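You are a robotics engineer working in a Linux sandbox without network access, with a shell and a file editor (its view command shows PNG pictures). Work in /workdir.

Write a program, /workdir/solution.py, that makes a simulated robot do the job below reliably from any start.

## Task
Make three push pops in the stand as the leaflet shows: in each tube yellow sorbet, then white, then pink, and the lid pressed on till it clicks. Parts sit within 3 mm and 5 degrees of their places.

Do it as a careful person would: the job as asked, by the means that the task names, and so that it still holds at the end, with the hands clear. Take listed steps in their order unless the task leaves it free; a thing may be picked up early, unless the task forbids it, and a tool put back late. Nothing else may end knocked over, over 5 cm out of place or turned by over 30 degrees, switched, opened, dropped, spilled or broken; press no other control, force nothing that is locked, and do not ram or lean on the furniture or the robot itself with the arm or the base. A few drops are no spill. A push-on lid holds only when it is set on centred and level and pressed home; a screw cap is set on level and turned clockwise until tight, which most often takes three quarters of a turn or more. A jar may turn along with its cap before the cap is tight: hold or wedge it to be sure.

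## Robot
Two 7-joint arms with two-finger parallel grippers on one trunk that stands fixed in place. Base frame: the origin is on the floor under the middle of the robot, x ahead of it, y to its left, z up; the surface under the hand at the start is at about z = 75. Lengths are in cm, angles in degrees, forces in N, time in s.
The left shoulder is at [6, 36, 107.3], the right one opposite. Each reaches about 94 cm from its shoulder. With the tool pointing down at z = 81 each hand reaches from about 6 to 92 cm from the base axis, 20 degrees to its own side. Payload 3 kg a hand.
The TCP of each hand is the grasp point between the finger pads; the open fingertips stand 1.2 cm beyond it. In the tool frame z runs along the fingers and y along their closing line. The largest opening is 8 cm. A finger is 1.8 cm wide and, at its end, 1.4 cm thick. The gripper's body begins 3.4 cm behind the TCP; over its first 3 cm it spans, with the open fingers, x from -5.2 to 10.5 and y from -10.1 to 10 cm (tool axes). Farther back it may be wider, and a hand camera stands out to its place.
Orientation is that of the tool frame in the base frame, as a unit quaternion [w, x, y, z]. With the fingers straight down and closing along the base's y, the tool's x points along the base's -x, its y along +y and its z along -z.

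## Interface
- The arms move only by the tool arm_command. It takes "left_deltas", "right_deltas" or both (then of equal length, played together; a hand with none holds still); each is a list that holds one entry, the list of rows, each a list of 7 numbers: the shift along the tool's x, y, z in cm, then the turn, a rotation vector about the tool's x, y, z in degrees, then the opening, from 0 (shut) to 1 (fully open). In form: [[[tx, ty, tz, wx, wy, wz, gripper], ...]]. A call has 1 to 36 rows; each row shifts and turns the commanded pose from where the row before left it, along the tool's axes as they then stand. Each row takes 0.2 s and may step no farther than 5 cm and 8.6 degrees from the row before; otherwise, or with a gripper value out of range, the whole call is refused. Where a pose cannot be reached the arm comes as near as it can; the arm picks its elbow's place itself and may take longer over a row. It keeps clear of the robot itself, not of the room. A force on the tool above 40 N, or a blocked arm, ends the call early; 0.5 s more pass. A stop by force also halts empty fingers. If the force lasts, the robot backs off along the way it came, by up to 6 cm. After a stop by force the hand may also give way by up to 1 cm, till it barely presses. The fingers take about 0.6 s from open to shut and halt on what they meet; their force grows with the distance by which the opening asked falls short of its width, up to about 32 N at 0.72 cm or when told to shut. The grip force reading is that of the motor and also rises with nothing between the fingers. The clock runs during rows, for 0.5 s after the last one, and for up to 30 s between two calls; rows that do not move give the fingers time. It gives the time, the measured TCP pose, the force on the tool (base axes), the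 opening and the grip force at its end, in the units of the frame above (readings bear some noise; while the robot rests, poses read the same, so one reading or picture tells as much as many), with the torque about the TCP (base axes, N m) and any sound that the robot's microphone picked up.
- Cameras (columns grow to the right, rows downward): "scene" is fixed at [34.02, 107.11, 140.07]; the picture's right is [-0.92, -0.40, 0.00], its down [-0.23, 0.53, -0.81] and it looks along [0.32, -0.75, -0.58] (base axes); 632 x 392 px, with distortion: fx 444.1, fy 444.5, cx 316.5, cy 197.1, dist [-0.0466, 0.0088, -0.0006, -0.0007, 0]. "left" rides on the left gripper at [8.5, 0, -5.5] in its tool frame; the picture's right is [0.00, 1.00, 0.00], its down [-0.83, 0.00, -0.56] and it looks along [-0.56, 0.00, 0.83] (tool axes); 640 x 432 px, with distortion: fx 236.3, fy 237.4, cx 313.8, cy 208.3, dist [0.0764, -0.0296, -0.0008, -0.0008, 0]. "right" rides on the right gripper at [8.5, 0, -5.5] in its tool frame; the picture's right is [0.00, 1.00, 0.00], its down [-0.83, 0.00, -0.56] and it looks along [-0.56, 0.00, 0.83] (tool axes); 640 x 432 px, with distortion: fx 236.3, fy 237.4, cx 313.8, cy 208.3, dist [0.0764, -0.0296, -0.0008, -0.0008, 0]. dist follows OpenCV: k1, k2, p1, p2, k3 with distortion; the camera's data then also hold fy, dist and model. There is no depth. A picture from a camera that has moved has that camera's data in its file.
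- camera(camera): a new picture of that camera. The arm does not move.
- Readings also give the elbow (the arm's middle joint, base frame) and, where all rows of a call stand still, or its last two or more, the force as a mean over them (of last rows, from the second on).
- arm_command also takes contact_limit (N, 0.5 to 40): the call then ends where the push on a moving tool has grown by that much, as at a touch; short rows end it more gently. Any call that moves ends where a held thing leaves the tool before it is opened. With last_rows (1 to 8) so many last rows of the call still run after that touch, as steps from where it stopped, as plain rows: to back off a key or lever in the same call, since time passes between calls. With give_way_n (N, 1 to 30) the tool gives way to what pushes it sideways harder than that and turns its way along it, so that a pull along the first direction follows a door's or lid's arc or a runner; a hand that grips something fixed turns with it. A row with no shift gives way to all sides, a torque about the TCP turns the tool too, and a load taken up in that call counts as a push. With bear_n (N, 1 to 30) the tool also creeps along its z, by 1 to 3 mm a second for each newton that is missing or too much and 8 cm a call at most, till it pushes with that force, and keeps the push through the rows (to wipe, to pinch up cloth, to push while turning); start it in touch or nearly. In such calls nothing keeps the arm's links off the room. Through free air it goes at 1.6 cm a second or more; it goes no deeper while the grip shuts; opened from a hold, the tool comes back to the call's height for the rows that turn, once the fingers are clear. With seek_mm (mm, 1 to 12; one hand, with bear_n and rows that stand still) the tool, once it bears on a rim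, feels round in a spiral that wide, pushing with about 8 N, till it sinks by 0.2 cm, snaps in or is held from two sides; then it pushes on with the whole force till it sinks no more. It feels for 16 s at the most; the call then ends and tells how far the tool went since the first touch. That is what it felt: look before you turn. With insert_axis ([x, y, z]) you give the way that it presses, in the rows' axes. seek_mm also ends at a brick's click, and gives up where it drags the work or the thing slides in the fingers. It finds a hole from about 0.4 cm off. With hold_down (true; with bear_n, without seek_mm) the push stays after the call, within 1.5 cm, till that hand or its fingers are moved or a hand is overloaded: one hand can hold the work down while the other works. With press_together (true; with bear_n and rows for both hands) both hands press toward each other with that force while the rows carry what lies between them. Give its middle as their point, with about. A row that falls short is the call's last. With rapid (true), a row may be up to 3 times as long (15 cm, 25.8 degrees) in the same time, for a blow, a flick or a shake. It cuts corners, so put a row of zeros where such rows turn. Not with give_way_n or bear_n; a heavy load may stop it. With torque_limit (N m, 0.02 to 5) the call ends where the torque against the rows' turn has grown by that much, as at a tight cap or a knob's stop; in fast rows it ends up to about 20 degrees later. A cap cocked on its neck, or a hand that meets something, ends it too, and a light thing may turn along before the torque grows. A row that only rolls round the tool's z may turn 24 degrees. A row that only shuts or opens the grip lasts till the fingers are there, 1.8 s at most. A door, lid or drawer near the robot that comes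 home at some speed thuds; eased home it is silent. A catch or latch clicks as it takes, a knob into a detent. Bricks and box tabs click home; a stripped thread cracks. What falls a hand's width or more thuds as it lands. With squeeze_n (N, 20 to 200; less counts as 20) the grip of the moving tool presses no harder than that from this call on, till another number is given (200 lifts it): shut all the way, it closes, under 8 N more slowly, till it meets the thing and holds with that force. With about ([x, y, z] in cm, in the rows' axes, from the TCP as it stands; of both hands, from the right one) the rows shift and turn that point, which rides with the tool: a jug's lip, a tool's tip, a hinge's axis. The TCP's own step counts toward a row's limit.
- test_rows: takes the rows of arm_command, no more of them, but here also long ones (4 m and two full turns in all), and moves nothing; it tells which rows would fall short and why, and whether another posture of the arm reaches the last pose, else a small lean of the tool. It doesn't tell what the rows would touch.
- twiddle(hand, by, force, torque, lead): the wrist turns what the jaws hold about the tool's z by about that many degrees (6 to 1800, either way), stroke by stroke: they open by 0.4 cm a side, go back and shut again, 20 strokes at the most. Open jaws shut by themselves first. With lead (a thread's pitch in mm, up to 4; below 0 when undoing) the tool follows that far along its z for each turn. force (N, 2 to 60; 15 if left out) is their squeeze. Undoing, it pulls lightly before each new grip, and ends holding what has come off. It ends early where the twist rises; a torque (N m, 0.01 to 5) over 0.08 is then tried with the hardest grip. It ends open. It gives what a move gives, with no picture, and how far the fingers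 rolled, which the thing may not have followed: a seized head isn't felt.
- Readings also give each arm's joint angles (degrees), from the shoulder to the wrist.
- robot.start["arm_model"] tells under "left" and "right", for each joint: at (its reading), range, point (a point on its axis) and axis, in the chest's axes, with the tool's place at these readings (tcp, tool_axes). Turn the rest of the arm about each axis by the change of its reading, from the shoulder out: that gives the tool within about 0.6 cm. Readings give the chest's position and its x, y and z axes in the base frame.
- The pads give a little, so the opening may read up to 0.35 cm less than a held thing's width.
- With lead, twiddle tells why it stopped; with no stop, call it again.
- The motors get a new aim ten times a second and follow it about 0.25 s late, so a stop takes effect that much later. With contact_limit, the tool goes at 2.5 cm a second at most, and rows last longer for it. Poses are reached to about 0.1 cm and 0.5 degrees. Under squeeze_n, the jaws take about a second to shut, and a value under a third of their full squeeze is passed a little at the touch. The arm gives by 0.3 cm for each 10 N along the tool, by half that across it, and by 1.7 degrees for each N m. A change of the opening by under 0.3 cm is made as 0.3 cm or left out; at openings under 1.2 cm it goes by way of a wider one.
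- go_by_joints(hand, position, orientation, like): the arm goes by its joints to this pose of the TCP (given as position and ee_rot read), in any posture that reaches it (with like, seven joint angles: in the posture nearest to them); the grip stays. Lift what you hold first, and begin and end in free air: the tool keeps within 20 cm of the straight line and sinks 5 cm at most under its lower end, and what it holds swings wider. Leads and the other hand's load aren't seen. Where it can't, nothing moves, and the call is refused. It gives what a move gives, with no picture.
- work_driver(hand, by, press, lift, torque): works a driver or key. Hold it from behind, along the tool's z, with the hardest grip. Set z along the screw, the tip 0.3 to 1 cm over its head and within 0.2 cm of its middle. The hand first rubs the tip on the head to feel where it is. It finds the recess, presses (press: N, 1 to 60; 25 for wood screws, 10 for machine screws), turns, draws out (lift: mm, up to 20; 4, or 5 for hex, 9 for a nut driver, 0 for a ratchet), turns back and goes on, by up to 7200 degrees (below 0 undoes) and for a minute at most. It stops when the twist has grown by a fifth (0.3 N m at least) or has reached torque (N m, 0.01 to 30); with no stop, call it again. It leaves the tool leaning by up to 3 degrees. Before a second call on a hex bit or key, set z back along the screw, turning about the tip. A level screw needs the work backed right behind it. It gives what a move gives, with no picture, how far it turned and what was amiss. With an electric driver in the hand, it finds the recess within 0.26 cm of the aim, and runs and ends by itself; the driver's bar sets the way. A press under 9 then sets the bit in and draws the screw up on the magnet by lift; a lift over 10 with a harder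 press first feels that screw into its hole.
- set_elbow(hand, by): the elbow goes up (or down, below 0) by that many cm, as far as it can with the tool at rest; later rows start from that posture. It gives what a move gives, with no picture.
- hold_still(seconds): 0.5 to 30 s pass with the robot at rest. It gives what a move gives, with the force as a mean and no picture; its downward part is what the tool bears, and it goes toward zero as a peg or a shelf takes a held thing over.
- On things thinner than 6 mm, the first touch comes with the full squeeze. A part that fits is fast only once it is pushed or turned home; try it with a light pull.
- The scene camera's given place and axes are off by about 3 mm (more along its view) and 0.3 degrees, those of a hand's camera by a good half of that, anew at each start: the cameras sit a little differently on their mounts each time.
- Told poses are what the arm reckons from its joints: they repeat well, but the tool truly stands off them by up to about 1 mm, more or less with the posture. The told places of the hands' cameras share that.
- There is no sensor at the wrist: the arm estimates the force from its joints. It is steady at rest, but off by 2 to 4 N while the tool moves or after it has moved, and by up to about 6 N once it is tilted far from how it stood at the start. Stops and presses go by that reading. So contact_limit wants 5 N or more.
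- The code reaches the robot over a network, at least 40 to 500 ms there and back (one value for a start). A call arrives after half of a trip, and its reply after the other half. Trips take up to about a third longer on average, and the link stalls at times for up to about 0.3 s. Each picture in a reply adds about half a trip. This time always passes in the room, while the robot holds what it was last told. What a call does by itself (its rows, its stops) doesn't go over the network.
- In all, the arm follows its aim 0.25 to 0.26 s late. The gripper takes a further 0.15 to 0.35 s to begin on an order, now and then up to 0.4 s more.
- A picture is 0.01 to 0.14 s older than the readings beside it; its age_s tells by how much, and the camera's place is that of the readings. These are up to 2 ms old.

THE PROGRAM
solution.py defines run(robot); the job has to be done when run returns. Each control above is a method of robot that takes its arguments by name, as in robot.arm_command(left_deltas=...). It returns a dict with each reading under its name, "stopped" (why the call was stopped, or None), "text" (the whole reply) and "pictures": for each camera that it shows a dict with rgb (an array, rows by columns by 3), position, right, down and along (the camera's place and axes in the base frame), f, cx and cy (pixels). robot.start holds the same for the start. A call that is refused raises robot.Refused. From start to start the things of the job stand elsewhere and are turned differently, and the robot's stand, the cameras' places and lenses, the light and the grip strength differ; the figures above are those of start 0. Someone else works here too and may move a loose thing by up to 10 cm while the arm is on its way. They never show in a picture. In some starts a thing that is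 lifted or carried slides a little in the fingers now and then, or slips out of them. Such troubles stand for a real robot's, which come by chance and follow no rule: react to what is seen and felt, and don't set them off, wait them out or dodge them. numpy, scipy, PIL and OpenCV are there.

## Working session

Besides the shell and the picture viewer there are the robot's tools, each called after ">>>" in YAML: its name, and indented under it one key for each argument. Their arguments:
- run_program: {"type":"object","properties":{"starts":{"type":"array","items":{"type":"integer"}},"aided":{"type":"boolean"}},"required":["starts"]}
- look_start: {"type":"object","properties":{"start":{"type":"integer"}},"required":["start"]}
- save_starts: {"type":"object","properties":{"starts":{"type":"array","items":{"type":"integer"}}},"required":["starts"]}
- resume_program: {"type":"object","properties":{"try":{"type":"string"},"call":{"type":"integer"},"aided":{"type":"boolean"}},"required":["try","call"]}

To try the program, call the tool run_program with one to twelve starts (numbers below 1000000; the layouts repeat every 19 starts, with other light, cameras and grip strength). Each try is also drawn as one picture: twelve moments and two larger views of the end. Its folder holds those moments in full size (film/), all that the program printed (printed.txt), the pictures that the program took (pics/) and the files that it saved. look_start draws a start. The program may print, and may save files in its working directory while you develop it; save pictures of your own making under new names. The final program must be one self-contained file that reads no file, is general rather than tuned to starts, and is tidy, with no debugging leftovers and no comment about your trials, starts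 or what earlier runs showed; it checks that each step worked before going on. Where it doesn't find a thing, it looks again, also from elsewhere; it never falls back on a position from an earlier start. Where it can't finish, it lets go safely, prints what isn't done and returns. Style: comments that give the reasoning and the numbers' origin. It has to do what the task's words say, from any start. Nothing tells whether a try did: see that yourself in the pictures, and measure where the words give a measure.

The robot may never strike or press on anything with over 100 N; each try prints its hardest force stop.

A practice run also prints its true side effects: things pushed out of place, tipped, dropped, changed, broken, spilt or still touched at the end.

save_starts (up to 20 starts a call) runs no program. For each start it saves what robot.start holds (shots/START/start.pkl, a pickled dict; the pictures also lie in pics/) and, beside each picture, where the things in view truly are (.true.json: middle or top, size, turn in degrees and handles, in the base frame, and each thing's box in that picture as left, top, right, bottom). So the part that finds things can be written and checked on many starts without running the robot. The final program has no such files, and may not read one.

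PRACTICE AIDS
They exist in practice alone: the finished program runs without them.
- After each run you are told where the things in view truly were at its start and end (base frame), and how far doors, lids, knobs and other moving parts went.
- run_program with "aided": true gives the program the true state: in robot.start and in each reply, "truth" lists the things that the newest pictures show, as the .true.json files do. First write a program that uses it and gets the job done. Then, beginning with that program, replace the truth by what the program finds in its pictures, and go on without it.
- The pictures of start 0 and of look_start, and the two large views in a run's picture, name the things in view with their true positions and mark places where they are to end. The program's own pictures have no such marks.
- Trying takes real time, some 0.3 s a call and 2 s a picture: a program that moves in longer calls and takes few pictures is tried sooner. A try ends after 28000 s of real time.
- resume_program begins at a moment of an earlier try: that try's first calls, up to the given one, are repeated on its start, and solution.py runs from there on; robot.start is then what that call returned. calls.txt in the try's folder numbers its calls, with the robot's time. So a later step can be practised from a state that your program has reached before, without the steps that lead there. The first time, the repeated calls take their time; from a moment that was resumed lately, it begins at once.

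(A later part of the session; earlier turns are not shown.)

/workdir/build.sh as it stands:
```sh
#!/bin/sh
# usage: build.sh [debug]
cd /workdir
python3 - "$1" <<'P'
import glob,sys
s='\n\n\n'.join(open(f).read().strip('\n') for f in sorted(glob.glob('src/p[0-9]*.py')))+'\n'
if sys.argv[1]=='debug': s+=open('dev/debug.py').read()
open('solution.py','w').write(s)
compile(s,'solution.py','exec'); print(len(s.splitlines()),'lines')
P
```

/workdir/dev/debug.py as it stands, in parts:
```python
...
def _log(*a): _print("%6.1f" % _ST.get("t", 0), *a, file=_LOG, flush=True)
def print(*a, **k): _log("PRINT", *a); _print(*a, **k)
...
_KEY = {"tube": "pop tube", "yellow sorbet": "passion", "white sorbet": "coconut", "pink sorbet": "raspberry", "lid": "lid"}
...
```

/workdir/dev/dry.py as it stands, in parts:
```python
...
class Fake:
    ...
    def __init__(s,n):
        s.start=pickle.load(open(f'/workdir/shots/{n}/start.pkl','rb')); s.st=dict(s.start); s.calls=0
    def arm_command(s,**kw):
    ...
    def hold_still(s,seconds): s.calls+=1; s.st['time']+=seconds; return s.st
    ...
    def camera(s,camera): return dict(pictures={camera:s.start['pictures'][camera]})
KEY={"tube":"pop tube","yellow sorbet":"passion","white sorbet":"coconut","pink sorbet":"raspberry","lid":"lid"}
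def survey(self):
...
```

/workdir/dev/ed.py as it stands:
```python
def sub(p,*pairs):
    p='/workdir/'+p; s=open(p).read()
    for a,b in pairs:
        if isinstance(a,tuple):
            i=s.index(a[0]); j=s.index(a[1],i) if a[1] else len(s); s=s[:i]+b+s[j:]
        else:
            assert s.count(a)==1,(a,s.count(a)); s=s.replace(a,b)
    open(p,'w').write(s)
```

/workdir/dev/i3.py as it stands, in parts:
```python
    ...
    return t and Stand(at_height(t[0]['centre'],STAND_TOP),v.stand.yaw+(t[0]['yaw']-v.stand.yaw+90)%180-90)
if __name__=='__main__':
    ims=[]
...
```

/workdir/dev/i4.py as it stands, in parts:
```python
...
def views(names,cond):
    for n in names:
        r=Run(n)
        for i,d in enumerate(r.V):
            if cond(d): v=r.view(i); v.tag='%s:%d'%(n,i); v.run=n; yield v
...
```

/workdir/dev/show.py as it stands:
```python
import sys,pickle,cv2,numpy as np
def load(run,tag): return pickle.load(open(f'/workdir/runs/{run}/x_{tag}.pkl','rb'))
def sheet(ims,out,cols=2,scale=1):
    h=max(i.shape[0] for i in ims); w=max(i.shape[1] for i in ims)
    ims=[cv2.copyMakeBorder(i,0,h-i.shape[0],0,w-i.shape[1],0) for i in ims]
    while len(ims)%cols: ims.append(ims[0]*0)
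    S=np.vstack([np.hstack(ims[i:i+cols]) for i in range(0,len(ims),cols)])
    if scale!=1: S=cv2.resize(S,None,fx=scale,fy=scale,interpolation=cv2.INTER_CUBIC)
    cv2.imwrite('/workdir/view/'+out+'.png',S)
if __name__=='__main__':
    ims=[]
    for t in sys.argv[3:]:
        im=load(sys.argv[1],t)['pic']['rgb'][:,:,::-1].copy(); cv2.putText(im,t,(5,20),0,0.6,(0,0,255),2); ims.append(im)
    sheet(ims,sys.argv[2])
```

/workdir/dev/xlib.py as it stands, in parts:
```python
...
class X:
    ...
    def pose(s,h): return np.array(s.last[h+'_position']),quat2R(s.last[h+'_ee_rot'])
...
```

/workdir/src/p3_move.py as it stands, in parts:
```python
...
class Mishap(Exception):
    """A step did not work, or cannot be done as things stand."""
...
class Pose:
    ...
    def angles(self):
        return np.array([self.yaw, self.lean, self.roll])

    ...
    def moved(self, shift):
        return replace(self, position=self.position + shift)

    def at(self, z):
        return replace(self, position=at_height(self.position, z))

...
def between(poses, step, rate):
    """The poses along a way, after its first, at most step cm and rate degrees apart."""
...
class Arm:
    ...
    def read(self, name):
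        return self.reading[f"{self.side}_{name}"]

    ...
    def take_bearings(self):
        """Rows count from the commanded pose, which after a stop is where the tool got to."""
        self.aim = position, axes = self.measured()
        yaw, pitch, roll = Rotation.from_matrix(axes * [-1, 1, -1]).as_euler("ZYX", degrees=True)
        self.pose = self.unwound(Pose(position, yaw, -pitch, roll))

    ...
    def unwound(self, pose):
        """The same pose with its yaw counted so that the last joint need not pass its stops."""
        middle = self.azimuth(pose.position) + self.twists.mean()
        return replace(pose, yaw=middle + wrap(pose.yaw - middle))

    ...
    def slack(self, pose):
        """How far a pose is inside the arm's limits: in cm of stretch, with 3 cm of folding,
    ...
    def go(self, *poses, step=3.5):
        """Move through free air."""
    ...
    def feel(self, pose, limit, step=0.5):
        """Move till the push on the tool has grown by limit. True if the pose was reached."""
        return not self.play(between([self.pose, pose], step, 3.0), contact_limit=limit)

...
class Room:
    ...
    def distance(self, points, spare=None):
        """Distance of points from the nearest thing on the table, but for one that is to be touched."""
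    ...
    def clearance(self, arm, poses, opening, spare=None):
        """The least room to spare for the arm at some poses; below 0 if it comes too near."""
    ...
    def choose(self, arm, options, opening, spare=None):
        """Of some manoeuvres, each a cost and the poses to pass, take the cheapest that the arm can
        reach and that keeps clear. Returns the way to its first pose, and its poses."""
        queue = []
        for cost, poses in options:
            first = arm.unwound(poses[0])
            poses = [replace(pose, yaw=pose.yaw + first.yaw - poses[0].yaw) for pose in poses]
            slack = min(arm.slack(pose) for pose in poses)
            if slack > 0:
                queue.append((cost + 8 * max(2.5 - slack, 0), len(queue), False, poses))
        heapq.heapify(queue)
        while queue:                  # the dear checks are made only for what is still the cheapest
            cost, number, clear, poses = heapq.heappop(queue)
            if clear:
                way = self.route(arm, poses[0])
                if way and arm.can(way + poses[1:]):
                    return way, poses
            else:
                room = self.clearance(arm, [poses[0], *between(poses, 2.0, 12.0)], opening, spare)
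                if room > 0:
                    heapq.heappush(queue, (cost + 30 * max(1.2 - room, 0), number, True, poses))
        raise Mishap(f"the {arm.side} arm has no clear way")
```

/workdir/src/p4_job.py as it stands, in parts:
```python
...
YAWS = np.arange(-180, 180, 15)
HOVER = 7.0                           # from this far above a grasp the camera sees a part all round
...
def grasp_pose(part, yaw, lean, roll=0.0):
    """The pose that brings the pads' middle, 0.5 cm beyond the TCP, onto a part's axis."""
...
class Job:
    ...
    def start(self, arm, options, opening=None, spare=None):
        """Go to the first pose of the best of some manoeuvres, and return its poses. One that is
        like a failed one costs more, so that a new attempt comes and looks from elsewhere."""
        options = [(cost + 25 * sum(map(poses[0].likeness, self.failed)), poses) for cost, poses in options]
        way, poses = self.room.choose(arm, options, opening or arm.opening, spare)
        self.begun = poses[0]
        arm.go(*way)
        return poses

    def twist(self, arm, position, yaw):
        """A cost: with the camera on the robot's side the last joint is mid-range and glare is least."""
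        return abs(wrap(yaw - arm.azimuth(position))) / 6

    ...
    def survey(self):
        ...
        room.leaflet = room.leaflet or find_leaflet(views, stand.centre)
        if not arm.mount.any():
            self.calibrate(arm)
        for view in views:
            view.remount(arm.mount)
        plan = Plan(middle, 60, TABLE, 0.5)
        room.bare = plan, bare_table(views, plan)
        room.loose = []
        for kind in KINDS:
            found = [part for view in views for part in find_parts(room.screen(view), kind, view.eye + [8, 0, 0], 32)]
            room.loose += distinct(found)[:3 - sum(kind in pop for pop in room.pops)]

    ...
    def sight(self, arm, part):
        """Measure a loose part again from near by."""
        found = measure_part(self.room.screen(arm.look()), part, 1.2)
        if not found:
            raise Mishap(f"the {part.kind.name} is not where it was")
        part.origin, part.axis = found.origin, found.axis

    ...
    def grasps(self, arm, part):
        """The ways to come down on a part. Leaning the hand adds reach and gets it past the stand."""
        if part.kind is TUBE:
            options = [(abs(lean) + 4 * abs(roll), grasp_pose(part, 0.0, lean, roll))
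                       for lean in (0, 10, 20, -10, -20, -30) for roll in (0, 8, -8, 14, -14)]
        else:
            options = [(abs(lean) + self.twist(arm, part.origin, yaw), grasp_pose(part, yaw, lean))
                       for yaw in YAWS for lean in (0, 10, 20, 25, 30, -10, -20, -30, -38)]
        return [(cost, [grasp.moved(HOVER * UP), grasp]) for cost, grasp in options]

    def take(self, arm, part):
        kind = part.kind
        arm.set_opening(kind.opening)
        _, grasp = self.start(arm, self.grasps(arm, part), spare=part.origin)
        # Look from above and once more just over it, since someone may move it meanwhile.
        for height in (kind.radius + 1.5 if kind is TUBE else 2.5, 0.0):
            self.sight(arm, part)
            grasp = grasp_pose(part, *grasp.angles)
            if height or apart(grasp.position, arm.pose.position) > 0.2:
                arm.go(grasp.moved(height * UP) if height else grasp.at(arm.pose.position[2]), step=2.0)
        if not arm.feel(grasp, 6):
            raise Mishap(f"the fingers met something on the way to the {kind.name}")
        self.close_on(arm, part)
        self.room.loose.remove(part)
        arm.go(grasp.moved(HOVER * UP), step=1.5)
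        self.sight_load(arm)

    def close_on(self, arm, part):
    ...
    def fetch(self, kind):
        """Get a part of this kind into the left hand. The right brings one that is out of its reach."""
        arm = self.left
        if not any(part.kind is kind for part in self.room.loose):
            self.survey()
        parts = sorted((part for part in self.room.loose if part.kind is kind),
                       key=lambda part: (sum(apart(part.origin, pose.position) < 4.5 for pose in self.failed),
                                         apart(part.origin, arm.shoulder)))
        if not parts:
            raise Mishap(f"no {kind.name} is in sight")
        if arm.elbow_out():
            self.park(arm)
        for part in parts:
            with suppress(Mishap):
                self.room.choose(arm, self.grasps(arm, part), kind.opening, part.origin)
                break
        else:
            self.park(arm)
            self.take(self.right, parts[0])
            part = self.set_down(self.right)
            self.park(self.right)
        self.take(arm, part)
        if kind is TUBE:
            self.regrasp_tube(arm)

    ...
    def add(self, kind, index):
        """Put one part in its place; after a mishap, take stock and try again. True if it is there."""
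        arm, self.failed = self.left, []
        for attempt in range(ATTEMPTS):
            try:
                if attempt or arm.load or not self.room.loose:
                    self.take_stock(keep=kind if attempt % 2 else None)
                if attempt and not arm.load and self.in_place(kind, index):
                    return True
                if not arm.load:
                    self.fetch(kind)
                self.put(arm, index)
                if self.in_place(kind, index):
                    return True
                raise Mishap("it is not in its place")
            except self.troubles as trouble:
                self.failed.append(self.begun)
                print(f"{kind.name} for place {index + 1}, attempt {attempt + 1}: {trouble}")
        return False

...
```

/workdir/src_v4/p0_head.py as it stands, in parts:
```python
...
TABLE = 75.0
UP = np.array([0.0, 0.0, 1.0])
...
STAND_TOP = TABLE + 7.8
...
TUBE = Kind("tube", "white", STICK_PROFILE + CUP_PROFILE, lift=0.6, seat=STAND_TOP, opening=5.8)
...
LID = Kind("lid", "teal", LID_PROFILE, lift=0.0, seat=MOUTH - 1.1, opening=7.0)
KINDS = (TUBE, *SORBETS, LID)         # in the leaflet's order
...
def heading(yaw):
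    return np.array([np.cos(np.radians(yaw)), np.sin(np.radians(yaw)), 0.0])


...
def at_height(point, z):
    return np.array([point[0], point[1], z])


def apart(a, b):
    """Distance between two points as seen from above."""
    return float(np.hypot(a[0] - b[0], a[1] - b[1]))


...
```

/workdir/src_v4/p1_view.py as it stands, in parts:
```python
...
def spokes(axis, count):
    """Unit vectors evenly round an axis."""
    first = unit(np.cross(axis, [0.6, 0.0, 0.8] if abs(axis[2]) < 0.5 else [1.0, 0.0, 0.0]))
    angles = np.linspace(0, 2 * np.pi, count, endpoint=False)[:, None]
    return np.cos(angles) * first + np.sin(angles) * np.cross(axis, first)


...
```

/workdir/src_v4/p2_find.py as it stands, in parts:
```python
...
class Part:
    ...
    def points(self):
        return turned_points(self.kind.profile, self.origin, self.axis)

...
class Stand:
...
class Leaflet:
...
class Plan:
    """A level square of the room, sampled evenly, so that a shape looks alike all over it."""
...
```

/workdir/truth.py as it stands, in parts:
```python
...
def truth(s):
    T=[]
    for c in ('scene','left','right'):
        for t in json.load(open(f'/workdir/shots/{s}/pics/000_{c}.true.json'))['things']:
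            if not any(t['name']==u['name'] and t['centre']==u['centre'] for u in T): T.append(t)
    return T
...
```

View /workdir/view/b.png

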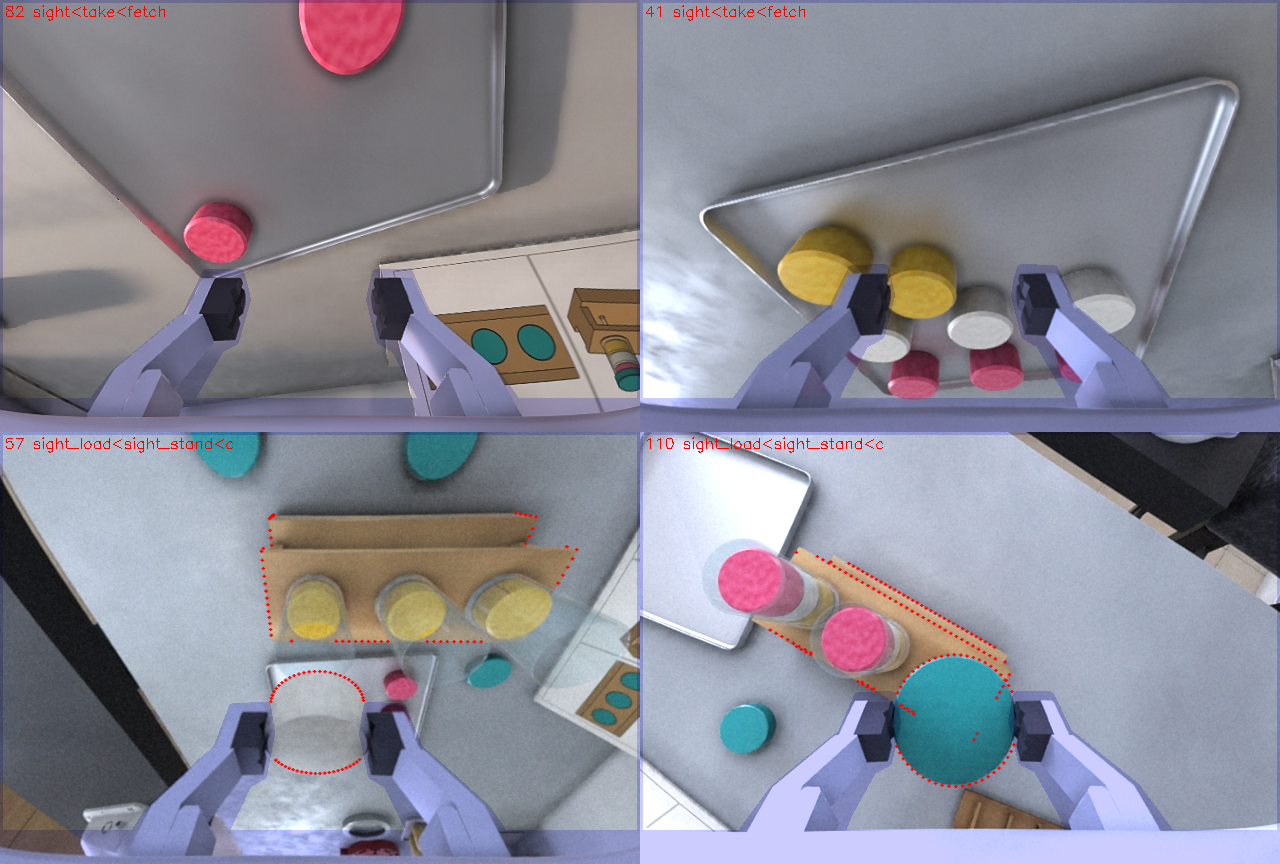

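```bash
cd /workdir/dev; cat vlib.py | head -30; python3 - <<'P'
import pickle,glob,re,numpy as np
L=pickle.load(open('leaf.pkl','rb'))
for f in sorted(glob.glob('../runs/025*/log.txt')):
    n=int(re.search(r'start(\d+)',f)[1])%19
    m=re.search(r'Leaflet\(foot=array\(\[([^]]*)\]\), yaw=np.float64\(([-\d.]+)',open(f).read())
    if m: L[n]=(np.array(eval(m[1]),float),float(m[2]))
pickle.dump(L,open('leaf.pkl','wb')); print(sorted(L))
# disturbances seen: stand start vs. later
for f in sorted(glob.glob('../runs/02[1-5]*/views.pkl')):
    V=pickle.load(open(f,'rb')); last={}
    S=[(v['t'],t['centre'],t['yaw']) for v in V for t in v['truth'] or [] if 'stand' in t['name']]
    for a,b in zip(S,S[1:]):
        d=np.subtract(b[1],a[1])
        if np.linalg.norm(d)>1: print(f[8:20],'stand',b[0],d[:2].round(1),round(np.linalg.norm(d),1),b[2]-a[2])
P
```

```text
import sys,glob,pickle,time,numpy as np,cv2
np.set_printoptions(precision=3,suppress=True,linewidth=170)
for f in sorted(glob.glob('/workdir/src/p[0-9]*.py')): exec(compile(open(f).read(),f,'exec'),globals())
from show import load,sheet
def xview(run,tag,mount=np.zeros(6)):
    d=load(run,tag); s=d['state']; h=d['cam']; q=s[h+'_ee_rot']
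    v=View(d['pic'],np.array(s[h+'_position']),Rotation.from_quat([*q[1:],q[0]]).as_matrix(),s[h+'_gripper_width'],mount)
    v.truth=d['truth']; v.tcp=np.array(s[h+'_position']); v.R=Rotation.from_quat([*q[1:],q[0]]).as_matrix(); return v
def draw(v,outlines,k=2,crop=None,label='',gain=1.2):
    im=np.clip(v.picture['rgb'][:,:,::-1]*gain,0,255).astype(np.uint8); im[v.open==0]=(im[v.open==0]*[1,.8,.8]).astype(np.uint8)
    im=cv2.resize(im,None,fx=k,fy=k,interpolation=cv2.INTER_CUBIC); al=[]
    for P,T,vis in outlines:
        uv=v.project(P); ok=vis&v.sees(uv); al.append(uv[ok])
        for u in uv[ok]: cv2.circle(im,tuple(np.round((u+.5)*k*16-8).astype(int)),16,(0,0,255),-1,cv2.LINE_AA,4)
    if crop:
        a=np.concatenate(al); c=((a.min(0)+a.max(0))/2 if len(a) else np.array([320,216]))*k
        im=cv2.getRectSubPix(im,crop,tuple(c))
    cv2.putText(im,label,(4,16),0,.5,(0,0,255),1); return im
[0, 1, 2, 3, 4, 5, 6, 7, 8, 9, 10, 11, 12, 13, 14, 15, 16, 17, 18]
025_start55/ stand 65.8 [ 3.4 -5. ] 6.0 4.0
```

```bash
cd /workdir/dev; cat > m1.py <<'P'
"""how often is a lid (or another part) out of reach after the stand or the part has been moved?"""
from vlib import *
sys.path.insert(0,'/workdir'); from truth import truth
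LEAF=pickle.load(open('leaf.pkl','rb'))
KEY={"tube":"pop tube","yellow sorbet":"passion","white sorbet":"coconut","pink sorbet":"raspberry","lid":"lid"}
class Fake:
    class Refused(Exception): pass
    def __init__(s,n): s.start=pickle.load(open(f'/workdir/shots/{n}/start.pkl','rb'))
    def test_rows(s,**kw): return {}
def world(N):
    T=truth(N); job=Job(Fake(N)); room=job.room; st=[t for t in T if 'stand' in t['name']][0]
    room.stand=Stand(at_height(st['centre'],STAND_TOP),st['yaw']); room.leaflet=Leaflet(*LEAF[N%19])
    for k in KINDS:
        for t in T:
            if KEY[k.name] in t['name']:
                c=np.array(t['centre']); a=heading(t['yaw']+90)
                room.loose.append(Part(k,c-.3*a,a) if k is TUBE else Part(k,at_height(c,k.rests_at),UP))
    plan=Plan([58,36],60,TABLE,.5); room.bare=plan,np.full(plan.points.shape[:2],9.)
    return job
def at_step(job,kind):
    room=job.room; i=KINDS.index(kind); room.loose=[p for p in room.loose if KINDS.index(p.kind)>=i]; room.pops=[list(KINDS[:i]) for _ in range(3)]
def reach(job,part,options=None):
    for arm in (job.left,job.right):
        with suppress(Mishap):
            arm.opening=part.kind.opening
            return job.room.choose(arm,options(arm) if options else job.grasps(arm,part),part.kind.opening,part.origin)[1][-1]
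def cases(mode,count,seed=0,d=6):
    rng=np.random.default_rng(seed)
    for N in range(19):
        for _ in range(count):
            job=world(N); room=job.room; u=heading(rng.uniform(0,360))*d
            if mode=='stand':
                room.stand=Stand(room.stand.centre+u,room.stand.yaw+rng.uniform(-10,10)); R=Room(); R.stand=room.stand
                if min(R.distance(p.points()).min() for p in room.loose)<.5: continue
                parts=[p for p in room.loose if p.kind is LID]
            else:
                p=rng.choice([p for p in room.loose if p.kind is LID]); room.loose.remove(p); p=p.moved(u)
                if room.distance(p.points()).min()<.3: continue
                room.loose.append(p); parts=[p]
            at_step(job,LID); yield N,job,parts
if __name__=='__main__':
    for mode in ('stand','lid'):
        n=0; bad=[]
        for N,job,parts in cases(mode,6):
            n+=1
            for p in parts:
                if not reach(job,p): bad.append((N,job.room.stand,p.origin)); break
        print(mode,n,len(bad),[b[0] for b in bad]); pickle.dump([(b[0],b[1].centre,b[1].yaw,b[2]) for b in bad],open('/tmp/bad_%s.pkl'%mode,'wb'))
P
time python3 m1.py
```

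```text
stand 85 5 [4, 4, 4, 17, 17]
lid 91 5 [0, 0, 4, 4, 5]
real	1m45.828s
user	1m44.646s
sys	0m0.254s
```

```bash
cd /workdir/dev; cat > m2.py <<'P'
from m1 import *
B=pickle.load(open('/tmp/bad_stand.pkl','rb'))+pickle.load(open('/tmp/bad_lid.pkl','rb'))+[(17,np.array([61.1,28.7,82.8]),-24.7,np.array([77.5,24.4,75.]))]
for N,c,yaw,o in B:
    job=world(N); room=job.room; room.stand=Stand(c,yaw); at_step(job,LID); p=Part(LID,o,UP); room.loose=[p]; arm=job.left; out=[]
    for yaws,leans,offs in ((YAWS,(0,10,20,25,30,-10,-20,-30,-38),[(0,0)]),(np.arange(-180,180,5),np.arange(-40,36,5),[(0,0)]),(YAWS,(0,10,20,25,30,-10,-20,-30,-38),[(x,y) for x in(-.6,0,.6) for y in(-1,0,1)])):
        best=(-9,)
        for y in yaws:
            for l in leans:
                for dx,dy in offs:
                    g=arm.unwound(grasp_pose(p,y,l).moved(dx*heading(y)+dy*heading(y+90)))
                    if min(arm.slack(g),arm.slack(g.moved(HOVER*UP)))<0: continue
                    r=room.clearance(arm,[g],8 if dy else 7,o)
                    if r>best[0]: best=(round(float(r),2),int(g.yaw),int(l),dx,dy)
        out.append(best)
    R=Room(); R.stand=room.stand; R2=Room(); R2.leaflet=room.leaflet
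    print(N,o[:2].round(1),'d stand %.1f leaf %.1f'%(R.distance(o[None]+UP)[0],R2.distance(o[None]+UP)[0]),out)
P
python3 m2.py
```

```text
4 [84.7 36.1] d stand 3.2 leaf 7.4 [(-0.93, -195, 0, 0, 0), (-0.9, 20, 0, 0, 0), (-0.9, 14, 0, 0.6, -1)]
4 [83.6 25.5] d stand 6.2 leaf 9.0 [(-0.09, -180, 0, 0, 0), (-0.09, -180, 0, 0, 0), (0.01, 29, 0, 0.6, -1)]
4 [83.6 25.5] d stand 3.5 leaf 9.0 [(-0.96, -195, 0, 0, 0), (-0.9, -50, 0, 0, 0), (-0.6, 14, 0, 0.6, -1)]
17 [77.7 33.9] d stand 4.3 leaf 5.5 [(-0.22, 0, -20, 0, 0), (0.15, -5, -15, 0, 0), (0.3, 15, -20, -0.6, 1)]
17 [77.7 33.9] d stand 5.9 leaf 5.5 [(-0.22, 0, -20, 0, 0), (-0.02, 20, -15, 0, 0), (0.08, 15, -20, -0.6, 0)]
0 [91.  63.4] d stand 29.2 leaf 9.7 [(-9,), (-9,), (-1.24, -165, -38, 0.6, 0)]
0 [91.2 62.5] d stand 28.7 leaf 8.8 [(-9,), (-9,), (0.27, -180, -38, 0.6, 1)]
4 [79.8 30.2] d stand 3.5 leaf 12.5 [(-0.32, -60, -20, 0, 0), (-0.18, -55, -20, 0, 0), (0.1, -59, -20, 0.6, 0)]
4 [79.7 32.7] d stand 3.6 leaf 12.5 [(-0.66, -180, 10, 0, 0), (-0.66, -180, 10, 0, 0), (-0.66, -180, 10, -0.6, -1)]
5 [92.2 63.1] d stand 34.4 leaf 11.1 [(-9,), (-9,), (-9,)]
17 [77.5 24.4] d stand 5.2 leaf 5.7 [(-0.52, 14, -20, 0, 0), (-0.22, 19, -20, 0, 0), (0.03, 15, -20, -0.6, -1)]
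```

```bash
cd /workdir/dev; cat > m3.py <<'P'
from vlib import *
sys.path.insert(0,'/workdir'); from truth import truth
ims=[]
for n in (49,50,51,52,53,54,55,56,57,58):
    b=pickle.load(open('../runs/025_start%d/bare1.pkl'%n,'rb')); st=pickle.load(open('../shots/%d/start.pkl'%(n%19),'rb'))
    T=truth(n%19); plan=Plan([58,36],60,TABLE,.5); R=Room(); R.bare=plan,b
    for t in T:
        if 'lid' in t['name']:
            c=np.array(t['centre']); i,j=np.round((c[:2]-plan.points[0,0,:2])/.5).astype(int)
            im=cv2.resize((np.minimum(b[i-18:i+19,j-18:j+19],2)*127).astype(np.uint8)[::-1,::-1],None,fx=3,fy=3,interpolation=cv2.INTER_NEAREST); im=cv2.cvtColor(im,cv2.COLOR_GRAY2BGR)
            cv2.circle(im,(55,55),int(2.65*6),(0,0,255)); cv2.circle(im,(55,55),int(4.9*6),(0,200,0)); cv2.putText(im,str(n),(2,12),0,.4,(0,0,255),1); ims.append(im)
sheet(ims,'a',cols=10)
P
python3 m3.py
```

```text
(no output)
```

View /workdir/view/a.png

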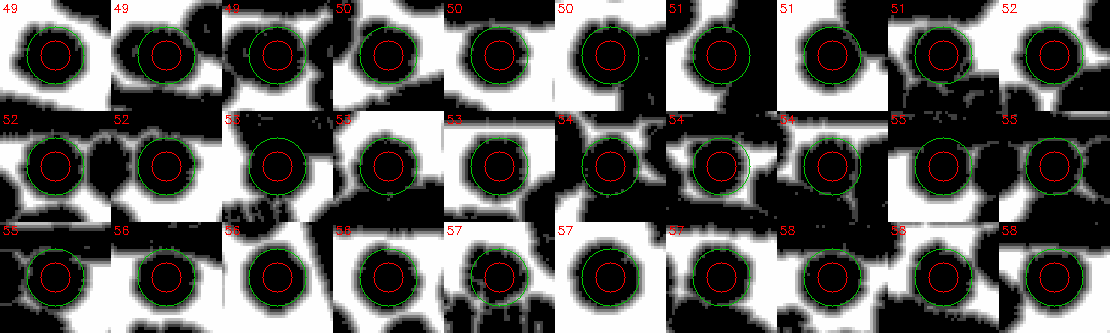

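```bash
cd /workdir/dev; python3 - <<'P'
from ed import sub
sub('src/p3_move.py',
('''                if room > 0:
                    heapq.heappush(queue, (cost + 30 * max(1.2 - room, 0), number, True, poses))''',
'''                if room > -0.5:       # the hand's margin is used up only where nothing else will do
                    heapq.heappush(queue, (cost + 30 * max(1.2 - room, 0) + 1000 * max(-room, 0), number, True, poses))'''))
sub('src/p4_job.py',
('''        self.begun = poses[0]
        arm.go(*way)
''','''        arm.go(*way)
        self.begun = poses[0]
'''),
('''        arm, self.failed = self.left, []
''','''        arm = self.left
'''),
('''        for kind in KINDS:
            for index in list(going):''','''        for kind in KINDS:
            self.failed = []
            for index in list(going):'''),
('''            options = [(abs(lean) + self.twist(arm, part.origin, yaw), grasp_pose(part, yaw, lean))
                       for yaw in YAWS for lean in (0, 10, 20, 25, 30, -10, -20, -30, -38)]
''','''            options = [(abs(lean) + self.twist(arm, part.origin, yaw), grasp_pose(part, yaw, lean))
                       for yaw in YAWS for lean in (0, 10, 20, 25, 30, -10, -15, -20, -30, -38)]
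            if self.failed:           # in a tight spot it helps to take a disc a little off its middle
                options += [(cost + 60, grasp.moved(aside)) for cost, grasp in options for aside in 0.5 * spokes(UP, 6)]
'''),
(('''        # Look from above and once more just over it''','''        self.close_on(arm, part)
        self.room.loose.remove'''),
'''        aside = grasp.position - grasp_pose(part, *grasp.angles).position
        # Look from above and once more just over it, since someone may move it meanwhile.
        for height in (kind.radius + 1.5 if kind is TUBE else 2.5, 0.0):
            self.sight(arm, part)
            grasp = grasp_pose(part, *grasp.angles).moved(aside)
            if apart(grasp.position, arm.pose.position) > 0.2:
                arm.go(grasp.at(arm.pose.position[2]), step=2.0)
            if not arm.feel(grasp.moved(height * UP), 6):
                raise Mishap(f"the fingers met something on the way to the {kind.name}")
'''))
open('drops.py','w').write('''

# ---- development only: let go of things on purpose, to try the recovery
_RNG = np.random.default_rng(); _start1 = Job.start; _DROPS = set()
def _start(self, arm, options, opening=None, spare=None):
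    who = _sys._getframe(1).f_code.co_name
    if arm.load and who == "come_over":
        key = arm.load.kind.name, sum(arm.load.kind in p for p in self.room.pops)
        if key not in _DROPS and _RNG.random() < _PDROP.get(key[0], 0.3):
            _DROPS.add(key)
            way, poses = self.room.choose(arm, options, opening or arm.opening, spare)
            way = between([arm.pose, *way], 3.5, 7.0)[:30]; k = _RNG.integers(0, len(way)); o = arm.opening
            rows = arm.rows(way); R = rows[arm.side + "_deltas"][0]
            for r in R[max(k - 2, 0):]: r[6] = (2 * arm.load.kind.radius + 1.2) / 8
            arm.reading = self.left.robot.arm_command(**rows); arm.take_bearings(); arm.opening = 2 * arm.load.kind.radius + 1.2
            arm.reading = self.left.robot.hold_still(seconds=2)
            _log("DROP", key, k, len(way), way[k].position); _ST["drop"] = arm.load.kind
            arm.load = None
            raise Mishap("dropped on purpose")
        _DROPS.add(key)
    return _start1(self, arm, options, opening, spare)
Job.start = _start
_survey1 = Job.survey
def _survey2(self):
    n = len(_VIEWS)
    try: _survey1(self)
    finally:
        kind = _ST.pop("drop", None)
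        if kind:
            T = {tuple(t["centre"]): t for v in _VIEWS[n:] for t in v["truth"] or [] if _KEY[kind.name] in t["name"]}
            _log("LANDED", kind.name, [(t["centre"], t["tilt"]) for t in T.values()], "stand", self.room.stand.centre, "%.0f" % self.room.stand.yaw)
Job.survey = _survey2
_PDROP = {"lid": 0.8, "tube": 0.4}
ATTEMPTS = 4
''')
P
cd ..; ./build.sh; cd dev; python3 dry.py 4 17 | cut -c1-400; cat > m4.py <<'P'
from m1 import *
B=pickle.load(open('/tmp/bad_stand.pkl','rb'))+pickle.load(open('/tmp/bad_lid.pkl','rb'))+[(17,np.array([61.1,28.7,82.8]),-24.7,np.array([77.5,24.4,75.]))]
for N,c,yaw,o in B:
    job=world(N); room=job.room; room.stand=Stand(c,yaw); at_step(job,LID); p=Part(LID,o,UP); room.loose=[p]; job.failed=[job.begun]; t=time.time(); g=reach(job,p)
    print(N,g and (g.angles.round(),round(room.clearance(job.left,[g],7,o),2)),'%.0fs'%(time.time()-t),end=' | ')
P
python3 m4.py
```

```text
1555 lines
4 t 406 calls 227 cpu 11 R(60,56)0/-48 >-81/42 T-18/10!0.5 R(60,56)0/-48 >-97/42 T-23/20 R(60,59)-0/-48 >-98/42 >-81/0 >-82/0 >-83/0 >-81/0 >-82/0 >-83/-0 >-81/0 >-82/0 >-83/-0 T-70/0 >-51/0 >-52/0 T-30/0!0.3 >-53/0
17 t 416 calls 227 cpu 10 R(47,76)0/-48 >59/42 R(47,76)0/-48 >79/42 T-52/0 R(47,76)0/-48 >82/42 >59/0 >64/-0 >67/-0 >59/0 >64/-0 >67/0 >59/-0 >64/-0 >67/0 >29/-0 T24/0!0.7 >37/-0
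4 None 7s | 4 (array([-165.,    0.,    0.]), np.float64(0.0)) 7s | 4 None 7s | 17 (array([  0., -15.,   0.]), np.float64(-0.02)) 3s | 17 (array([ 15., -15.,   0.]), np.float64(-0.08)) 11s | 0 None 0s | 0 None 0s | 4 (array([-60., -20.,   0.]), np.float64(0.17)) 10s | 4 None 11s | 5 None 0s | 17 (array([ 15., -20.,   0.]), np.float64(-0.25)) 10s | 
```

```bash
cd /workdir; ./build.sh debug; cat dev/drops.py >> solution.py; python3 -m py_compile solution.py
```

```text
1648 lines
```

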